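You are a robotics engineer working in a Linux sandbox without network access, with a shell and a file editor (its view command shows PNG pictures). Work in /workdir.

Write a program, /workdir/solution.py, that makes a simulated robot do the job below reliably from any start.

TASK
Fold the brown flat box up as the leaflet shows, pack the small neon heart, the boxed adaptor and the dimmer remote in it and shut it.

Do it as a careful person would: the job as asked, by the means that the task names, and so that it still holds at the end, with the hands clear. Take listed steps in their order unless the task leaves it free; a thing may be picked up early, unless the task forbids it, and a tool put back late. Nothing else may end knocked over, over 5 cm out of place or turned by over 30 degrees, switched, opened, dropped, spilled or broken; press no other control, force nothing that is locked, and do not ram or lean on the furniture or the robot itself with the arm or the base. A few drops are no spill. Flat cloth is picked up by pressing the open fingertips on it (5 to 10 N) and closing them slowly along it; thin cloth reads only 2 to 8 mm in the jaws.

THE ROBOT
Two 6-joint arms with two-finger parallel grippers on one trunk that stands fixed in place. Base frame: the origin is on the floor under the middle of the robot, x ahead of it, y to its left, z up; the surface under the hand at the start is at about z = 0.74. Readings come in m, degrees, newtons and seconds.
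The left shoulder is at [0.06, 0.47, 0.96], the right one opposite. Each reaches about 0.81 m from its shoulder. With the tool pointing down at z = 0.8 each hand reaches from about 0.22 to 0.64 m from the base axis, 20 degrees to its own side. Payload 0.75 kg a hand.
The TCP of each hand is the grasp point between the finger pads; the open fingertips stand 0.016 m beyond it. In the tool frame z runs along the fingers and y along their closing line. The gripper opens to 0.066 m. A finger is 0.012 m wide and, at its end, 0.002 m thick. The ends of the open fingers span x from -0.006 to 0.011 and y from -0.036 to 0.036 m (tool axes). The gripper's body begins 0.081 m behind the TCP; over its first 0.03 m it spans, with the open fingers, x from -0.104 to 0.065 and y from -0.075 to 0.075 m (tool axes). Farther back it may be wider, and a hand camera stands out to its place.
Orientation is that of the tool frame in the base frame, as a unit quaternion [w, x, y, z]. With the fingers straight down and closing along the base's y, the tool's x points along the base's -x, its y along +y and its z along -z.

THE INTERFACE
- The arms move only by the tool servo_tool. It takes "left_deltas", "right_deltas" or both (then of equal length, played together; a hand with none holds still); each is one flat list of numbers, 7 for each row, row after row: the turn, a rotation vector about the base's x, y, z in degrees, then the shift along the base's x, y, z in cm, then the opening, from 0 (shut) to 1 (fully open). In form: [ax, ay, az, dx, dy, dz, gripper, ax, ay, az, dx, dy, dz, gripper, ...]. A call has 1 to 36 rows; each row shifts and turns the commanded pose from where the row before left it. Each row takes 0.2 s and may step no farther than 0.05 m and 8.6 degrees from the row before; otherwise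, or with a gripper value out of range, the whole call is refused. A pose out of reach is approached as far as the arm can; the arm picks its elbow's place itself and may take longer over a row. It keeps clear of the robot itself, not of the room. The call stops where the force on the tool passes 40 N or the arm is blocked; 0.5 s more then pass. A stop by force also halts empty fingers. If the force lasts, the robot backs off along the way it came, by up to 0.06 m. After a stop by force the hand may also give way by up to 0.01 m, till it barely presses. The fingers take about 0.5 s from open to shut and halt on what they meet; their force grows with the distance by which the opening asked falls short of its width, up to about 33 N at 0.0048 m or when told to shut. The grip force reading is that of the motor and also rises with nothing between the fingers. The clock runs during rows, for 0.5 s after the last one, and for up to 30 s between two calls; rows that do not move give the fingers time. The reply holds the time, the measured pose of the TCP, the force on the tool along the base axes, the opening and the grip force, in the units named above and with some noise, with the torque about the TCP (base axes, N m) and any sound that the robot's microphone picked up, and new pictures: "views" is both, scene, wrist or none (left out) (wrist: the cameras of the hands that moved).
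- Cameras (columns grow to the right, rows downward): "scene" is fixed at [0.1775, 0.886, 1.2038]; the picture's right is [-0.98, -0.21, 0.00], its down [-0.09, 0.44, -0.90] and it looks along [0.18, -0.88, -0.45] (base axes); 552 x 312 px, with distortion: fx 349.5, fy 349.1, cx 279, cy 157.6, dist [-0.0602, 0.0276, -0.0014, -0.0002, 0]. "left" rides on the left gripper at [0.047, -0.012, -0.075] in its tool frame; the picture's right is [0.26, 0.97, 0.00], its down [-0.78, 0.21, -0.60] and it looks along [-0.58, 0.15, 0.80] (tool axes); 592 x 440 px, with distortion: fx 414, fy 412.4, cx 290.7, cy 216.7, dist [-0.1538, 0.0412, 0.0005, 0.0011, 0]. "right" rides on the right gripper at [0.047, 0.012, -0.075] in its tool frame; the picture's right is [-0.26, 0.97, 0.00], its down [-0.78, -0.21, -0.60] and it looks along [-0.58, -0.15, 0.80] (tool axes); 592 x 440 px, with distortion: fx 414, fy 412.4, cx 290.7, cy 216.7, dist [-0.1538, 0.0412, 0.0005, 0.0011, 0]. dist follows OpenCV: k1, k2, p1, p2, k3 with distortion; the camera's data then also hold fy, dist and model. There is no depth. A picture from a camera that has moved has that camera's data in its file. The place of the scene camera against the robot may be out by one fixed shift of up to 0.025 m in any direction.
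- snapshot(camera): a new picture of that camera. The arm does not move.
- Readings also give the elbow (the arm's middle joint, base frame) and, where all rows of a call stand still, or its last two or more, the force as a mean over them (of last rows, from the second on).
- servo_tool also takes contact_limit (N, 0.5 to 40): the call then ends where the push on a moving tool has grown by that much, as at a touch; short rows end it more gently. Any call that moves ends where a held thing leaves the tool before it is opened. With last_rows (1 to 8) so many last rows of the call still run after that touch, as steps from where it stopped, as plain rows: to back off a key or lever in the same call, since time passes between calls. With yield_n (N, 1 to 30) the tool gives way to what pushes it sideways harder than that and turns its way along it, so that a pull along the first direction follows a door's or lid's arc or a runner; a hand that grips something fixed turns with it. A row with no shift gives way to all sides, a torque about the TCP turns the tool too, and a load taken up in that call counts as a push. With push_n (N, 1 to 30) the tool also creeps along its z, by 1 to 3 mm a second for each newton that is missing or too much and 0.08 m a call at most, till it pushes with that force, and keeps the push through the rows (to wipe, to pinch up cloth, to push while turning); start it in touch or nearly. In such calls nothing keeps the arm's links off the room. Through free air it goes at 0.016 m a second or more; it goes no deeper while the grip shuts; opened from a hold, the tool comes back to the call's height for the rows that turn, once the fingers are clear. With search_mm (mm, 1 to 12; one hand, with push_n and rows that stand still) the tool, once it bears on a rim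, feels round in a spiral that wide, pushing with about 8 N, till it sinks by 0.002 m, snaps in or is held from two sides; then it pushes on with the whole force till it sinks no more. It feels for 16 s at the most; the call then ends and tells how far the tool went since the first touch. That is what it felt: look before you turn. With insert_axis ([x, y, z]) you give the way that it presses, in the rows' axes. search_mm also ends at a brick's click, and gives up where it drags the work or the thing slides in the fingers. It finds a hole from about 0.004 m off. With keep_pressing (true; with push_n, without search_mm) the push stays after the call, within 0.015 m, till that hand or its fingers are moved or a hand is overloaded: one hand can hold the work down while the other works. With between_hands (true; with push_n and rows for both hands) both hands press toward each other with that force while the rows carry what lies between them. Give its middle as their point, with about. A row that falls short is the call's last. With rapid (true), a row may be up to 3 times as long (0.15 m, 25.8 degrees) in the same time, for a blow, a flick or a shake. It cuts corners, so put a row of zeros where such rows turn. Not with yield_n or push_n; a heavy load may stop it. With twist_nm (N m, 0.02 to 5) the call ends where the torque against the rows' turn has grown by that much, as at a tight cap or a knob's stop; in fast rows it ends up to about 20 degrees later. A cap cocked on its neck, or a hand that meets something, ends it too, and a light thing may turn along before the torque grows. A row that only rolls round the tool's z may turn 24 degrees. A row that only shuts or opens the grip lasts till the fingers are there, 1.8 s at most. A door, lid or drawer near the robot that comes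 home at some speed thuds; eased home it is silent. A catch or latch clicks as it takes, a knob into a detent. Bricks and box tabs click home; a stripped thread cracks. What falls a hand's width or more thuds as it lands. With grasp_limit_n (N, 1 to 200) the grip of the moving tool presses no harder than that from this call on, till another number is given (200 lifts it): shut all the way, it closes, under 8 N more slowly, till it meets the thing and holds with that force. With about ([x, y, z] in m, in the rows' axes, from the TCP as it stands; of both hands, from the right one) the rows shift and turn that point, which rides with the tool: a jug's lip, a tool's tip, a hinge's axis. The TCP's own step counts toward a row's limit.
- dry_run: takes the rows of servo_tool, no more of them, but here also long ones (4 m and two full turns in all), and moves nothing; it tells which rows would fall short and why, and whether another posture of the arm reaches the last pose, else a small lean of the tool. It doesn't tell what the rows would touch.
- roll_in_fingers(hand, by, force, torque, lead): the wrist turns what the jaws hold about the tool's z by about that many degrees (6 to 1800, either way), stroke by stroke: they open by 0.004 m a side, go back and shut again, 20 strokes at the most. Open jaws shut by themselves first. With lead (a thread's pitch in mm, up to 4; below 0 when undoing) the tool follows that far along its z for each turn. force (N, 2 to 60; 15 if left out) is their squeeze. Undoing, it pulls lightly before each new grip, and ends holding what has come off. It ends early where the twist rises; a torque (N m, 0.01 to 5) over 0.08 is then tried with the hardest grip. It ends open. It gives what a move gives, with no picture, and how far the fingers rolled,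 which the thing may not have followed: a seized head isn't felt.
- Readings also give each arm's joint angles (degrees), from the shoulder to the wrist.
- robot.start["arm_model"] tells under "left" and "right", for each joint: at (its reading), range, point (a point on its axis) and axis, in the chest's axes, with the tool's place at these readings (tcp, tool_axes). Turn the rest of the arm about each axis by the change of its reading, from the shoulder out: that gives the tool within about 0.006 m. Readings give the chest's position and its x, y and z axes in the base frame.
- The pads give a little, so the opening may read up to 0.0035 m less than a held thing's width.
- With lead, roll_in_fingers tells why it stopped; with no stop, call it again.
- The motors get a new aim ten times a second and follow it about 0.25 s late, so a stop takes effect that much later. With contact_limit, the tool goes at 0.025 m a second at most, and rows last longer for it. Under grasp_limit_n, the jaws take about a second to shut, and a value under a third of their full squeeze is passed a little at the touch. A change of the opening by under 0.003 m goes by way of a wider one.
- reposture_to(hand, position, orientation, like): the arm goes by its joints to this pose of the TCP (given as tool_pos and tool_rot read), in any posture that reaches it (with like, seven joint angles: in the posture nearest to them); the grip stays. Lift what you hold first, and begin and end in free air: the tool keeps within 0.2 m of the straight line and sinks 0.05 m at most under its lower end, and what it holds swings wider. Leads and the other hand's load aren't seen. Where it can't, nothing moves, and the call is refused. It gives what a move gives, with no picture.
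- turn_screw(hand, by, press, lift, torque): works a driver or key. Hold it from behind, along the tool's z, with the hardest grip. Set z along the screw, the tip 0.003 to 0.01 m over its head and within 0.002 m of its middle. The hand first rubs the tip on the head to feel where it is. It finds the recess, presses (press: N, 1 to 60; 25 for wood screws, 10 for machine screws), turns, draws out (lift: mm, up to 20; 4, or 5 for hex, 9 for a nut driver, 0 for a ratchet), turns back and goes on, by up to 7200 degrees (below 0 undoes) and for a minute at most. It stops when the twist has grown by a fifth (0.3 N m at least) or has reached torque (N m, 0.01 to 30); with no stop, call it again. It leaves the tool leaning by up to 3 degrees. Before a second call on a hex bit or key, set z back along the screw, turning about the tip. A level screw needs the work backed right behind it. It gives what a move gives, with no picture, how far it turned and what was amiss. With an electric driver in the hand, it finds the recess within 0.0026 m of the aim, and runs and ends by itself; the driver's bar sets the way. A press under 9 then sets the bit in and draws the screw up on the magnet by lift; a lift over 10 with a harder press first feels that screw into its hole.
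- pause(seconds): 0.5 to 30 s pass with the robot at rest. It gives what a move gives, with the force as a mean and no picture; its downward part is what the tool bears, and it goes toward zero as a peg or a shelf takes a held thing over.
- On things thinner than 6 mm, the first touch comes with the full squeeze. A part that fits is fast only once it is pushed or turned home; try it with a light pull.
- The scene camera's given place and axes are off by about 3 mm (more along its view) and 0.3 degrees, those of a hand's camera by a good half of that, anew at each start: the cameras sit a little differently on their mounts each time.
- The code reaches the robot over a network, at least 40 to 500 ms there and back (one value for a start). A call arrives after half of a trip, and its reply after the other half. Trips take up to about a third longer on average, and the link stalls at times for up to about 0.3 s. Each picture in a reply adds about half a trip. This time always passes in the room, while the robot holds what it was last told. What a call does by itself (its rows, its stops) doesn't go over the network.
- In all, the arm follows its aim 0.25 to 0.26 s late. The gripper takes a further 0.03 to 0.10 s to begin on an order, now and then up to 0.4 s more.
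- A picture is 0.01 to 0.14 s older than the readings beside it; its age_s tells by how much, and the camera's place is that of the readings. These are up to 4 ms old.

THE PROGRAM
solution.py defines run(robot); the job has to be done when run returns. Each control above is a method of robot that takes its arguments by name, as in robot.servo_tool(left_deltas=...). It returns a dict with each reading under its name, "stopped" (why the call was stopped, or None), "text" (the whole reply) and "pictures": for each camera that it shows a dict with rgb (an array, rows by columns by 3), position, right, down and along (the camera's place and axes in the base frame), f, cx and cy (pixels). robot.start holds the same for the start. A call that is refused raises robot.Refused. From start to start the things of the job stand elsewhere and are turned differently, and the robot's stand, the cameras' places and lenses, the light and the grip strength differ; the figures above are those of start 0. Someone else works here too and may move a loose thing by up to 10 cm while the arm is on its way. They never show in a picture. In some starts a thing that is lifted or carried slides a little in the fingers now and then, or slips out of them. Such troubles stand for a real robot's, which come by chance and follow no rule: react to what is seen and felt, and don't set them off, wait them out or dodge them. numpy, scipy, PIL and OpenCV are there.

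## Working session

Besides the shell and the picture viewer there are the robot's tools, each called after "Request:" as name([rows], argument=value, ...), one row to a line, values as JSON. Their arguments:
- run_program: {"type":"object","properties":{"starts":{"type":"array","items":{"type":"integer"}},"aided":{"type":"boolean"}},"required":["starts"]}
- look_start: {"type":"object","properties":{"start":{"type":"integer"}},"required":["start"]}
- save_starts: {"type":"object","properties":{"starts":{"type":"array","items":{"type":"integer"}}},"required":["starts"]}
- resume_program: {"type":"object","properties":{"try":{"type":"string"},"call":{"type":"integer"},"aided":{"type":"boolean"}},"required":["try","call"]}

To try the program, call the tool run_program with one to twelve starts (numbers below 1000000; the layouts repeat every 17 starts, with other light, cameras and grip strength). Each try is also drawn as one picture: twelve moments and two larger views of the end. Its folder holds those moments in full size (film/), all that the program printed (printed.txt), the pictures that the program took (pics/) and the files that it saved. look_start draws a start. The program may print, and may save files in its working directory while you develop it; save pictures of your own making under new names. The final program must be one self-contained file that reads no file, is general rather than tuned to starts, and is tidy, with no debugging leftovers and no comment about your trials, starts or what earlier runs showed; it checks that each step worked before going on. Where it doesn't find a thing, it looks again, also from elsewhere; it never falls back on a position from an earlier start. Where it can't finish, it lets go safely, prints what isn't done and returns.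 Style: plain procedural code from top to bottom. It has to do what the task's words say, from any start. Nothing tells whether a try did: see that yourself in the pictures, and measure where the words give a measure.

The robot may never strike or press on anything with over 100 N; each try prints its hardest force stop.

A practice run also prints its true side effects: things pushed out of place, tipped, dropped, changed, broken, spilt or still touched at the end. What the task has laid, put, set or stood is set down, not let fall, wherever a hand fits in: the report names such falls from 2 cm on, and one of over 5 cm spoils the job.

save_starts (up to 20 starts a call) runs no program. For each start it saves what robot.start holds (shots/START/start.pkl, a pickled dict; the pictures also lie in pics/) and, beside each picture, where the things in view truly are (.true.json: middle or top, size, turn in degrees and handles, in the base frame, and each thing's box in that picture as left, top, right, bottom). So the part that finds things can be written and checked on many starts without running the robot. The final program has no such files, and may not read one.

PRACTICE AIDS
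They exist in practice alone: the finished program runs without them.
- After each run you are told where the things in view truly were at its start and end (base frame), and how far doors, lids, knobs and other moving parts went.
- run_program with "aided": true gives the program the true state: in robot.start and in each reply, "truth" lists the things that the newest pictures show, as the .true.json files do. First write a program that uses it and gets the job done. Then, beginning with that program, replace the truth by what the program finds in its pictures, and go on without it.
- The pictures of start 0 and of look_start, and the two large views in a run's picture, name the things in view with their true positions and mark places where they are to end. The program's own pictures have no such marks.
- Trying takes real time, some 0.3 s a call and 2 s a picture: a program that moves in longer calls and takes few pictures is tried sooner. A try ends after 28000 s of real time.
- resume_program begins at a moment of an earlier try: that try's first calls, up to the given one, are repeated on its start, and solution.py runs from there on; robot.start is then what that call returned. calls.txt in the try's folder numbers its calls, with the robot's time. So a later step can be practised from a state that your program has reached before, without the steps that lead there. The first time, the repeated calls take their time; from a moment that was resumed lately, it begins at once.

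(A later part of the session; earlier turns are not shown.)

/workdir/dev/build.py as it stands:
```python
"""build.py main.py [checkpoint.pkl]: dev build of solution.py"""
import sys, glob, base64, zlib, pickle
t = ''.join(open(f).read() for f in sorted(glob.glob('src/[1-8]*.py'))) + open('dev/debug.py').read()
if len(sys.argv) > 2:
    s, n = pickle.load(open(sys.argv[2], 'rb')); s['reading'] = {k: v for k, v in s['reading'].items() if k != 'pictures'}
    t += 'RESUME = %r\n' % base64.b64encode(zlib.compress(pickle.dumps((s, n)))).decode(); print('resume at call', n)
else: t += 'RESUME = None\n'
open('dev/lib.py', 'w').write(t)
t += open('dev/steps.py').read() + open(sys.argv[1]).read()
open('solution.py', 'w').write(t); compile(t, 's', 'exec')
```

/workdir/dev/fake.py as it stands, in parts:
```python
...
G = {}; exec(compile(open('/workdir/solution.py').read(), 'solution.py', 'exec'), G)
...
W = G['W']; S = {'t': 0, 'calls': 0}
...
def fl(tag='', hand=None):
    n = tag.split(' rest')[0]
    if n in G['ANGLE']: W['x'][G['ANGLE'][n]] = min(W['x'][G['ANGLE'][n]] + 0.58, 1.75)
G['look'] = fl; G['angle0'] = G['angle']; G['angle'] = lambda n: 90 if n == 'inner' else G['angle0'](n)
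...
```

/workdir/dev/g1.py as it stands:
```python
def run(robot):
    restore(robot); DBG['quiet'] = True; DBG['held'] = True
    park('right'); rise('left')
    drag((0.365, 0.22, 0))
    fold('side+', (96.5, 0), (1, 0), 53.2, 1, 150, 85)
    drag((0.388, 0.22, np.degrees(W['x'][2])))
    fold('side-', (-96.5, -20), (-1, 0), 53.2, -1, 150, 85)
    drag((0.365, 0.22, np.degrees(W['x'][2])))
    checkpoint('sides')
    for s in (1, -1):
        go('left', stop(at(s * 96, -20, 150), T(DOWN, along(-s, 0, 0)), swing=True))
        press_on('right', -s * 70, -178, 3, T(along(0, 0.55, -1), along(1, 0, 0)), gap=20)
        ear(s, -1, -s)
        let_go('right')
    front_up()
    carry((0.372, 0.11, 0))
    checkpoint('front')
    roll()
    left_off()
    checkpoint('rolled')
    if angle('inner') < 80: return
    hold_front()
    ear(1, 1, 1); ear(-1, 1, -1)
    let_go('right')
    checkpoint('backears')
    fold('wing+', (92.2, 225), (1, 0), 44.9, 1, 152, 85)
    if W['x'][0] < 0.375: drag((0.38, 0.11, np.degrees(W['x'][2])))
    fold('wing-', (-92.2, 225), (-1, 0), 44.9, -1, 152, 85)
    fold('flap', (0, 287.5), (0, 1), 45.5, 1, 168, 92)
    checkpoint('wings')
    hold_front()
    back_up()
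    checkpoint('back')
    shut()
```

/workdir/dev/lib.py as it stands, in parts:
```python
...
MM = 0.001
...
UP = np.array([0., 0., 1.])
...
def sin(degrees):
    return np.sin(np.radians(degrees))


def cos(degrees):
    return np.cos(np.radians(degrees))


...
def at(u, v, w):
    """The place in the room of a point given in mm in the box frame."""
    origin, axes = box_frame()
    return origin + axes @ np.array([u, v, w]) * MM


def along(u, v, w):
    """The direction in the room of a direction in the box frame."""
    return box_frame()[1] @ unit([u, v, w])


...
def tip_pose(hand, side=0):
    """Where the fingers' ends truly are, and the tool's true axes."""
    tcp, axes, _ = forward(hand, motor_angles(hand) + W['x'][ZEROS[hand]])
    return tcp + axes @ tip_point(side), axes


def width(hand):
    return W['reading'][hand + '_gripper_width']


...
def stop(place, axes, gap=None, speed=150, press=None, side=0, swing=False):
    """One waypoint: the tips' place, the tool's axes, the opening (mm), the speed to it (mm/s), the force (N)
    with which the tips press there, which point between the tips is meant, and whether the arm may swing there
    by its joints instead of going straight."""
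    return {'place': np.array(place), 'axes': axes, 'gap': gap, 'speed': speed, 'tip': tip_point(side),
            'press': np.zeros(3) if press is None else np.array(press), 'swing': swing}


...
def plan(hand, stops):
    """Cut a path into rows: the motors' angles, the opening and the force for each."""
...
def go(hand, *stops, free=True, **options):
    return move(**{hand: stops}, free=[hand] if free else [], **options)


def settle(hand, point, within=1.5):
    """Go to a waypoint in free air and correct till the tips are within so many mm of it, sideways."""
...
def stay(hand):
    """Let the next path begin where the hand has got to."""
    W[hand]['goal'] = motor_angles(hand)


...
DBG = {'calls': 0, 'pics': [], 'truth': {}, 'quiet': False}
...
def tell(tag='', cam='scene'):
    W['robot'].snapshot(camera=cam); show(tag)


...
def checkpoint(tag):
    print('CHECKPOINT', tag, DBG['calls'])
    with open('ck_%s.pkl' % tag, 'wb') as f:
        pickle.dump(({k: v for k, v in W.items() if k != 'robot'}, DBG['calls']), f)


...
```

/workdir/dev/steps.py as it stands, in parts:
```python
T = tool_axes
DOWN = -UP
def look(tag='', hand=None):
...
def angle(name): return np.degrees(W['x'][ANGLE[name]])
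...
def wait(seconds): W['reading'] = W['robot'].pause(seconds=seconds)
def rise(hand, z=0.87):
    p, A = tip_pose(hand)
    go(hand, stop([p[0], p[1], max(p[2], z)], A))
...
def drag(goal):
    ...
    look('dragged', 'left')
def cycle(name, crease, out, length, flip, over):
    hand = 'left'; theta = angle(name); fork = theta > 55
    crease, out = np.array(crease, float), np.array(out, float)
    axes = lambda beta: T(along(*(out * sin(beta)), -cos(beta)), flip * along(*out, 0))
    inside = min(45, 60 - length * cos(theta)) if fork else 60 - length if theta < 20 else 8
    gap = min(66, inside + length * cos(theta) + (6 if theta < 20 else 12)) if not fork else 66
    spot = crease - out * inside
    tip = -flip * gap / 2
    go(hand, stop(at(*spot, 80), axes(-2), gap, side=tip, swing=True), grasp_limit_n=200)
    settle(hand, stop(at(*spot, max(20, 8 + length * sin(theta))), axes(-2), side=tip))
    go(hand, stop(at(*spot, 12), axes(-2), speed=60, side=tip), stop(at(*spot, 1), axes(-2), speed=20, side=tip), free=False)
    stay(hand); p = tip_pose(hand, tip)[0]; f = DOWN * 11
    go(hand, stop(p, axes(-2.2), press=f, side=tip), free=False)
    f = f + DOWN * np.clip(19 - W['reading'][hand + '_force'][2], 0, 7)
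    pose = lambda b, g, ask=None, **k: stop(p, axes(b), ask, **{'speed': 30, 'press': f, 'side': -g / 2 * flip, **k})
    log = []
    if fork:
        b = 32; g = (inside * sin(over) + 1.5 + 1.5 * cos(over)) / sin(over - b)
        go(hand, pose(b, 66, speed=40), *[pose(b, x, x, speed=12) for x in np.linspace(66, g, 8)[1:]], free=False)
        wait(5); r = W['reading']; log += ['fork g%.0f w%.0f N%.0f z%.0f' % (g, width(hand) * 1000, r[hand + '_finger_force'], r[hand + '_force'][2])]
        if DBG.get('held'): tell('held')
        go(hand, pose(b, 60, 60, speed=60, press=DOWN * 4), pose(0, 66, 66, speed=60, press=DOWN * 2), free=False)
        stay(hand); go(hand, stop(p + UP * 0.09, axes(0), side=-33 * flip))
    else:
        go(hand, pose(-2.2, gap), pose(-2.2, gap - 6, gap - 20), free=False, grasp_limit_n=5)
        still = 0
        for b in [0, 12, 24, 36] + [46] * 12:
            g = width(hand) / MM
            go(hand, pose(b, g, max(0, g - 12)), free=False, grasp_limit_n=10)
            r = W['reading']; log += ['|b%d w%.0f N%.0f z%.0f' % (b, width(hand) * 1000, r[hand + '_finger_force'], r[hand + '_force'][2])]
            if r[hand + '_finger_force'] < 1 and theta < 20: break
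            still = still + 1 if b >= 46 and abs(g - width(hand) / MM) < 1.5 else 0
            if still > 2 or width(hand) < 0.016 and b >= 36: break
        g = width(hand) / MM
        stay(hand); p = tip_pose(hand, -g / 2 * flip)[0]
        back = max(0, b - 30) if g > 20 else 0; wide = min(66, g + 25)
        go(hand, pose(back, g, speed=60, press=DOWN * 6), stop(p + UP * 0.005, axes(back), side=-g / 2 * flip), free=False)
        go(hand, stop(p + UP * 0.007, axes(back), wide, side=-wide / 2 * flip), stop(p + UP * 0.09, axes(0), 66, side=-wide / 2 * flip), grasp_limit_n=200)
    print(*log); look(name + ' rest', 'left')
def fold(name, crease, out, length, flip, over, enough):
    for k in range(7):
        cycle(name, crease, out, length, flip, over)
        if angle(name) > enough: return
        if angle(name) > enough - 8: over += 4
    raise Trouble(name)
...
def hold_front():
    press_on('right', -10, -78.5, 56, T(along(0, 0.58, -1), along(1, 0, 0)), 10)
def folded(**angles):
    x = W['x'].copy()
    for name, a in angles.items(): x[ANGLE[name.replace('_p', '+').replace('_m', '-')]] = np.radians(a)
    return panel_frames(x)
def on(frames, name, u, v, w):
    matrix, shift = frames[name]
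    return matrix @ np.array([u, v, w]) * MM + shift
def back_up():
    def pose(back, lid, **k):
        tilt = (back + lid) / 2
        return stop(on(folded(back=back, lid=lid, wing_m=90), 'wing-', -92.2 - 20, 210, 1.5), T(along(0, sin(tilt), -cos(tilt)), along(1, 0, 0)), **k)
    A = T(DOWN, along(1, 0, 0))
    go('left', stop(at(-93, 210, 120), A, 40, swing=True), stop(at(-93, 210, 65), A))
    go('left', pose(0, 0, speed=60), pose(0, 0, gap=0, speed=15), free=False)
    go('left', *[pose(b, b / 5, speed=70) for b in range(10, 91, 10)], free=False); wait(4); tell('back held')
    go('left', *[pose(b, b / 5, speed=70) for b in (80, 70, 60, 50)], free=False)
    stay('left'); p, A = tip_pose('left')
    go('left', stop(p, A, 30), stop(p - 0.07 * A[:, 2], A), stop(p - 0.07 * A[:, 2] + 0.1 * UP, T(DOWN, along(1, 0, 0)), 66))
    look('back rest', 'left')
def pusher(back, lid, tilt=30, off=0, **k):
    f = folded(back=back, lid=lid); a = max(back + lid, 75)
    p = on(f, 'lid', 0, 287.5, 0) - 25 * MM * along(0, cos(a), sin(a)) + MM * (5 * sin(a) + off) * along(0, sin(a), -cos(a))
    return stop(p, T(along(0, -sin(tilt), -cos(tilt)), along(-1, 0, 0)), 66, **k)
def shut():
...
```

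Request:
resume_program(try="006_start4", call=18, aided=true)

```text
start 4: the program ran to its end; ended at 120 s after 62 calls; force stops 1, the hardest at 41 N; side effects: none; picture: runs/032_start4/film.png
truly, at the start (base frame, m): brown flat box middle [0.391, 0.135, 0.741], turned -10.0 degrees; small neon heart middle [0.578, -0.184, 0.749], turned 95.0 degrees; brown flat box inside top [0.391, 0.137, 0.743], turned -10.0 degrees; boxed adaptor middle [0.445, -0.15, 0.752], turned -106.0 degrees; dimmer remote middle [0.322, -0.143, 0.748], turned -102.0 degrees; slotted deck middle [0.475, -0.35, 0.773], turned -90.0 degrees; brown flat box left side middle [0.27, 0.156, 0.741], turned to 0.0 degrees (shut 90.0, open 0.0); pink light bar middle [0.34, -0.355, 0.749], turned -90.0 degrees; deck rest middle [0.475, -0.35, 0.75], turned -90.0 degrees; brown flat box left front ear middle [0.252, 0.05, 0.741], turned to -0.0 degrees (shut 90.0, open 0.0); brown flat box front wall middle [0.373, 0.028, 0.741], turned to -0.0 degrees (shut 90.0, open 0.0); green light bar middle [0.295, -0.355, 0.749], turned -90.0 degrees; brown flat box wall top middle [0.368, -0.001, 0.741], turned to -0.0 degrees (shut 90.0, open 0.0); brown flat box left back ear middle [0.288, 0.262, 0.741], turned to 0.0 degrees (shut 90.0, open 0.0); brown flat box back wall middle [0.409, 0.242, 0.741], turned to -0.0 degrees (shut 90.0, open 0.0); blue light bar middle [0.25, -0.355, 0.749], turned -90.0 degrees
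truly, at the end (base frame, m): brown flat box middle [0.376, 0.139, 0.742], turned -8.0 degrees; small neon heart middle [0.578, -0.184, 0.749], turned 95.0 degrees; brown flat box inside top [0.376, 0.14, 0.743], turned -8.0 degrees; boxed adaptor middle [0.445, -0.15, 0.752], turned -106.0 degrees; dimmer remote middle [0.322, -0.143, 0.748], turned -102.0 degrees; brown flat box lid flap middle [0.417, 0.446, 0.742], turned to 0.3 degrees (shut 90.0, open 0.0); brown flat box lid middle [0.404, 0.348, 0.741], turned to 0.0 degrees (shut 90.0, open 0.0); brown flat box right lid wing middle [0.516, 0.337, 0.743], turned to 3.8 degrees (shut 90.0, open 0.0); brown flat box left lid wing middle [0.293, 0.366, 0.744], turned to 7.5 degrees (shut 90.0, open 0.0); brown flat box back wall middle [0.39, 0.246, 0.742], turned to -0.0 degrees (shut 90.0, open 0.0); brown flat box right back ear middle [0.512, 0.229, 0.748], turned to 0.0 degrees (shut 90.0, open 0.0); brown flat box left back ear middle [0.268, 0.262, 0.742], turned to 0.2 degrees (shut 90.0, open 0.0); pink light bar middle [0.34, -0.355, 0.749], turned -90.0 degrees; green light bar middle [0.295, -0.355, 0.749], turned -90.0 degrees; blue light bar middle [0.25, -0.355, 0.749], turned -90.0 degrees; slotted deck middle [0.475, -0.35, 0.773], turned -90.0 degrees
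truly, parts that move: brown flat box left side turns from 90 (shut) to 0 (open) degrees: 0 at the start, 0 to 0.2 on the way, 0.2 at the end; brown flat box left front ear turns from 90 (shut) to 0 (open) degrees: -0 at the start, -0 to -0 on the way, -0 at the end; brown flat box front wall turns from 90 (shut) to 0 (open) degrees: -0 at the start, -0 to 0.2 on the way, 0.2 at the end; brown flat box wall top turns from 90 (shut) to 0 (open) degrees: -0 at the start, -0 to -0 on the way, -0 at the end; brown flat box left back ear turns from 90 (shut) to 0 (open) degrees: 0 at the start, 0 to 0.2 on the way, 0.2 at the end; brown flat box back wall turns from 90 (shut) to 0 (open) degrees: -0 at the start, -0.1 to 0.1 on the way, -0 at the end; brown flat box inner wall turns from 90 (shut) to 0 (open) degrees: -0 at the start, -0 to -0 on the way, -0 at the end; brown flat box right front ear turns from 90 (shut) to 0 (open) degrees: -0 at the start, -0 to -0 on the way, 0 at the end
side+ A |slid w66 N0 z1 d18 h5.3,1.2 |pressed w66 N0 z19 d18 h4.6,1.2 |ramp w64 N9 z20 d19 h3.9,2.6 |8 w64 N8 z17 d20 h4.0,13.1 |18 w63 N9 z17 d20 h4.1,23.9 |28 w61 N6 z16 d20 h4.3,33.2 |38 w52 N0 z13 d20 h4.7,37.0
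T33 side+ rest (0.379, 0.141, 0.741, -9.0, 0) side+=14
#39 t60 l [-125.7   23.     7.2] e[-2.9  3.   6.9] F[ 0. -0. 10.] w66.0 left hand out of reach, approached as far as the arm can: row 4 (row 4: the arm would meet the robot's body; short by 0.003 m and 0.0 degrees)
#42 t64 l [-121.6   24.6    1. ] e[ 1.  -0.2 -0.3] F[ 1. -0.  2.] w63.0  stopped in row 4 (left hand): the force on the tool passed its limit at 41 N (the readings are from after the stop); the commanded pose is now the measured one
side- A |slid w66 N0 z22 d7 h2.4,-0.2 |pressed w66 N0 z35 d8 h3.3,-0.4 |ramp w63 N1 z2 d6 h2.4,-0.4 |8 w54 N0 z28 d5 h2.8,10.1
T45 side- rest (0.379, 0.14, 0.741, -9.0, 0) side+=14
wing+ A |slid w66 N0 z-0 d25 h5.0,1.2 |pressed w66 N0 z21 d25 h5.1,1.2 |ramp w64 N5 z18 d24 h3.8,2.8 |8 w63 N7 z18 d24 h3.9,12.8 |18 w53 N0 z19 d24 h4.0,20.3
T56 wing+ rest (0.376, 0.139, 0.742, -8.0, 0) side+=14 wing+=4
wing- A |slid w66 N0 z34 d16 h2.4,-0.1 |pressed w65 N0 z16 d16 h4.9,0.1 |ramp w56 N1 z33 d13 h2.5,0.7 |8 w55 N8 z35 d13 h2.8,10.2 |18 w54 N8 z33 d13 h3.5,20.0 |28 w46 N0 z32 d13 h4.1,25.5
T70 wing- rest (0.376, 0.139, 0.742, -8.0, 0) wing+=4 wing-=8
flap A |slid w66 N0 z6 d16 h4.9,0.7 |pressed w66 N0 z28 d16 h4.6,0.6 |ramp w56 N0 z29 d12 h3.2,1.8 |8 w53 N6 z14 d11 h3.3,10.4 |18 w43 N0 z25 d10 h3.9,17.2
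T80 flap rest (0.376, 0.139, 0.742, -8.0, 0) wing+=4 wing-=8
```

```bash
cd /workdir
python3 - <<'E'
t=open('dev/steps.py').read()
a=t.index('def cycle('); b=t.index('def fold(')
t=t[:a]+'''def cycle(name, crease, out, length, flip, over):
    hand = 'left'; theta = angle(name); fork = theta > 52; flat = theta < 3
    crease, out = np.array(crease, float), np.array(out, float)
    axes = lambda beta: T(along(*(out * sin(beta)), -cos(beta)), flip * along(*out, 0))
    inside = min(45, 61 - length * cos(theta)) if fork else 60 - length if theta < 20 else 8
    gap = min(66, inside + length * cos(theta) + (6 if theta < 20 else 12)) if not fork else 66
    spot = crease - out * inside
    tip = -flip * gap / 2; f = DOWN * (18 if out[0] > 0 else 11); b0 = -3.6 if flat else -2
    pose = lambda b, g, ask=None, **k: stop(p, axes(b), ask, **{'speed': 30, 'press': f, 'side': -g / 2 * flip, **k})
    go(hand, stop(at(*spot, 80), axes(b0), gap, side=tip, swing=True), grasp_limit_n=200)
    settle(hand, stop(at(*spot, max(20, 8 + length * sin(theta))), axes(b0), side=tip))
    go(hand, stop(at(*spot, 12), axes(b0), speed=60, side=tip), stop(at(*spot, 1.5), axes(b0), speed=20, side=tip), free=False)
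    stay(hand); log = []
    if flat:
        p = tip_pose(hand, -tip)[0]
        go(hand, stop(p, axes(b0), press=DOWN * 3, side=-tip), stop(p - along(*out, 0) * 0.009, axes(b0), speed=20, press=DOWN * 3, side=-tip), free=False)
        stay(hand); m = tip_pose(hand)[0] + DOWN * 0.0005
        go(hand, stop(m, axes(b0), press=f), *[stop(m, axes(b0 + 0.3 * k), 66 - 1.4 * k, press=f) for k in range(1, 9)], free=False, grasp_limit_n=7)
        stay(hand); p = tip_pose(hand, -width(hand) / MM / 2 * flip)[0]
    else:
        p = tip_pose(hand, tip)[0]
        go(hand, pose(b0, gap), free=False)
        if not fork: go(hand, pose(b0, gap), pose(b0, gap - 6, gap - 20), free=False, grasp_limit_n=5)
    if fork:
        b = 32; g = (inside * sin(over) + 1.5 + 1.5 * cos(over)) / sin(over - b)
        go(hand, pose(b, 66, speed=40), *[pose(b, x, x, speed=12) for x in np.linspace(66, g, 8)[1:]], free=False)
        wait(5); r = W['reading']; log += ['fork g%.0f w%.0f N%.0f z%.0f' % (g, width(hand) * 1000, r[hand + '_finger_force'], r[hand + '_force'][2])]
        if DBG.get('held'): tell('held')
        go(hand, pose(b, 60, 60, speed=60, press=DOWN * 6), pose(0, 66, 66, speed=60, press=DOWN * 2), free=False)
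        stay(hand); go(hand, stop(p + UP * 0.09, axes(0), side=-33 * flip))
    else:
        still = 0
        for b in ([8, 16, 22, 28, 34, 40] if flat else [12, 24, 36]) + [46] * 12:
            g = width(hand) / MM
            go(hand, pose(b, g, max(0, g - 12)), free=False, grasp_limit_n=16 if b == 46 and theta > 20 else 9)
            r = W['reading']; log += ['|b%d w%.0f N%.0f z%.0f' % (b, width(hand) * 1000, r[hand + '_finger_force'], r[hand + '_force'][2])]
            if r[hand + '_finger_force'] < 1 and theta < 20: break
            still = still + 1 if b >= 46 and abs(g - width(hand) / MM) < 1.5 else 0
            if still > 3 or width(hand) < 0.016 and b >= 36: break
        g = width(hand) / MM
        stay(hand); p = tip_pose(hand, -g / 2 * flip)[0]
        back = max(0, b - 30) if g > 20 else 0; wide = min(66, g + 25)
        go(hand, pose(b, g + 5, min(66, g + 5), press=DOWN * 8), pose(back, wide, wide, speed=60, press=DOWN * 4), stop(p + UP * 0.09, axes(0), 66, side=-wide / 2 * flip), grasp_limit_n=200)
    print(*log); look(name + ' rest', 'left')
'''+t[b:]
t=t.replace("for k in range(7):","for k in range(9):")
a=t.index('def back_up('); b=t.index('def pusher(')
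t=t[:a]+'''def flap_pose(back, lid, flap, depth=20, **k):
    f = folded(back=back, lid=lid, flap=flap); M = f['flap'][0]
    return stop(on(f, 'flap', 0, 333 - depth, 1.5), T(-M[:, 1], M[:, 2]), **k)
def back_up():
    def grip(pitch, w=28, **k):
        return stop(at(-15, -81.7 + 3.5 * cos(pitch) - w * sin(pitch), w * cos(pitch) + 3.5 * sin(pitch)), T(along(0, sin(pitch), -cos(pitch)), along(0, 1, 0)), **k)
    go('right', grip(3, 130, gap=30, swing=True)); settle('right', grip(3, 70), 2)
    go('right', grip(2, speed=60), grip(2, gap=0, speed=15), grip(15, speed=20), free=False); tell('pitched')
    N = lambda v, w, gap=66, **k: stop(at(0, v, w), T(along(0, -1, -1), along(0, -1, 1)), gap, side=-gap / 2, **k)
    go('left', N(385, 130, swing=True), N(365, 55)); go('left', N(322, 12, speed=60), N(305, 12, speed=60))
    go('right', grip(1, speed=25), free=False)
    go('right', grip(1, gap=30), grip(1, 110)); hold_front(); tell('shovel')
    go('left', N(300, 30, speed=40), flap_pose(10, 2, 33, gap=30, speed=30), flap_pose(10, 2, 33, gap=0, speed=30), free=False); tell('flap pinched w%.1f' % (width('left') * 1000))
    go('left', *[flap_pose(b, 8, max(5, 40 - b), speed=100) for b in range(20, 91, 10)], free=False); wait(4); tell('back held')
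    go('left', *[flap_pose(b, 3, 0, speed=100) for b in (80, 70, 60, 52)], flap_pose(52, 3, 0, gap=40), flap_pose(52, 3, 0, -60, gap=66))
    look('back rest', 'left')
def wing(s, top=150):
    name = 'wing' + '-+'[s > 0]; back, lid = angle('back'), angle('lid')
    def pose(a, flip, off=0, **k):
        f = folded(**{'back': back, 'lid': lid, name: a}); M = f[name][0]
        z = -(cos(20) * M[:, 1] + s * sin(20) * M[:, 0])
        return stop(on(f, name, s * 122, 250, 1.5) - off * MM * z, T(z, flip * M[:, 2]), **k)
    for flip in (1, -1):
        try: plan('left', [pose(0, flip, 80, swing=True)] + [pose(a, flip) for a in range(0, top + 1, 15)]); break
        except Trouble: pass
    go('left', pose(0, flip, 130, gap=60, swing=True), pose(0, flip, 50)); go('left', pose(0, flip, speed=60))
    go('left', pose(0, flip, gap=0, speed=15), free=False); w = width('left')
    go('left', *[pose(a, flip, speed=80) for a in np.linspace(0, top, 14)[1:]], free=False); wait(4); tell('wing held w%.1f' % (w * 1000))
    go('left', *[pose(a, flip, speed=80) for a in np.linspace(top, 88, 6)[1:]], pose(88, flip, gap=20), pose(88, flip, 70), pose(88, flip, 130, gap=66))
    look(name + ' rest', 'left')
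def flap(low=12, top=135):
    back, lid = angle('back'), angle('lid')
    go('left', flap_pose(back, lid, 0, -80, gap=60, swing=True), flap_pose(back, lid, 0, -20)); go('left', flap_pose(back, lid, 0, speed=60))
    go('left', flap_pose(back, lid, 0, gap=0, speed=15), free=False)
    go('left', *[flap_pose(back + (low - back) * t, lid, top * t, speed=80) for t in np.linspace(0, 1, 12)[1:]], free=False); wait(4); tell('flap held')
    go('left', *[flap_pose(low + (45 - low) * t, lid, top + (80 - top) * t, speed=80) for t in np.linspace(0, 1, 6)[1:]], flap_pose(45, lid, 80, gap=30), flap_pose(45, lid, 80, -60))
    rise('left', 1.0); look('flap rest', 'left')
'''+t[b:]
open('dev/steps.py','w').write(t)
t=open('dev/g1.py').read()
t=t[:t.index("    fold('wing+'")]+'''    back_up()
    checkpoint('back')
    wing(1); wing(-1)
    checkpoint('wings')
    flap()
    checkpoint('flap')
    shut()
'''
t=t.replace("drag((0.388, 0.22,","drag((0.395, 0.22,")
open('dev/g1.py','w').write(t)
t=open('dev/fake.py').read()
t=t.replace("    if n in G['ANGLE']:","    if n == 'back': W['x'][G['ANGLE'][n]] = 0.9\n    elif n in G['ANGLE']:")
open('dev/fake.py','w').write(t)
E
python3 dev/build.py dev/g1.py runs/006_start4/ck_cal.pkl; python3 dev/fake.py | tail -14 | cut -c1-180
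```

```text
resume at call 18
    go('left', *[flap_pose(b, 8, max(5, 40 - b), speed=100) for b in range(20, 91, 10)], free=False); wait(4); tell('back held')
    ~~^^^^^^^^^^^^^^^^^^^^^^^^^^^^^^^^^^^^^^^^^^^^^^^^^^^^^^^^^^^^^^^^^^^^^^^^^^^^^^^^^^^^^^^^^^^^^^
  File "solution.py", line 317, in go
    return move(**{hand: stops}, free=[hand] if free else [], **options)
  File "solution.py", line 292, in move
    paths = {hand: plan(hand, stops) for hand, stops in zip(HANDS, (left, right)) if len(stops)}
                   ~~~~^^^^^^^^^^^^^
  File "solution.py", line 264, in plan
    path = (swinging if point['swing'] else straight)(hand, q, point, least)
  File "solution.py", line 241, in straight
    raise Trouble(f'the {hand} hand cannot reach {point["place"].round(3)}')
Trouble: the left hand cannot reach [0.372 0.283 0.954]

fake {'t': 345.0999999999999, 'calls': 159}
```

```bash
cd /workdir; ls; ls dev src; wc -l src/* dev/*.py
```

```text
dev
pics
runs
shots
solution.py
src
start0
tmp
dev:
base.py
build.py
debug.py
e1.py
e2.py
e3.py
e4.py
e5.py
e6.py
e7.py
e8.py
e9.py
f1.py
f2.py
f3.py
f4.py
fake.py
fit0.py
g1.py
g2.py
kin.py
lib.py
m.py
pv.py
rect.py
steps.py

src:
10_head.py
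20_model.py
30_arms.py
40_see.py
    40 src/10_head.py
    76 src/20_model.py
   228 src/30_arms.py
   141 src/40_see.py
    30 dev/base.py
    10 dev/build.py
    92 dev/debug.py
    15 dev/e1.py
    20 dev/e2.py
    19 dev/e3.py
    21 dev/e4.py
    29 dev/e5.py
    50 dev/e6.py
    24 dev/e7.py
    35 dev/e8.py
    24 dev/e9.py
    60 dev/f1.py
    17 dev/f2.py
    13 dev/f3.py
    25 dev/f4.py
    33 dev/fake.py
    78 dev/fit0.py
    32 dev/g1.py
    37 dev/g2.py
    34 dev/kin.py
   578 dev/lib.py
    12 dev/m.py
    13 dev/pv.py
    23 dev/rect.py
   214 dev/steps.py
  2023 total
```

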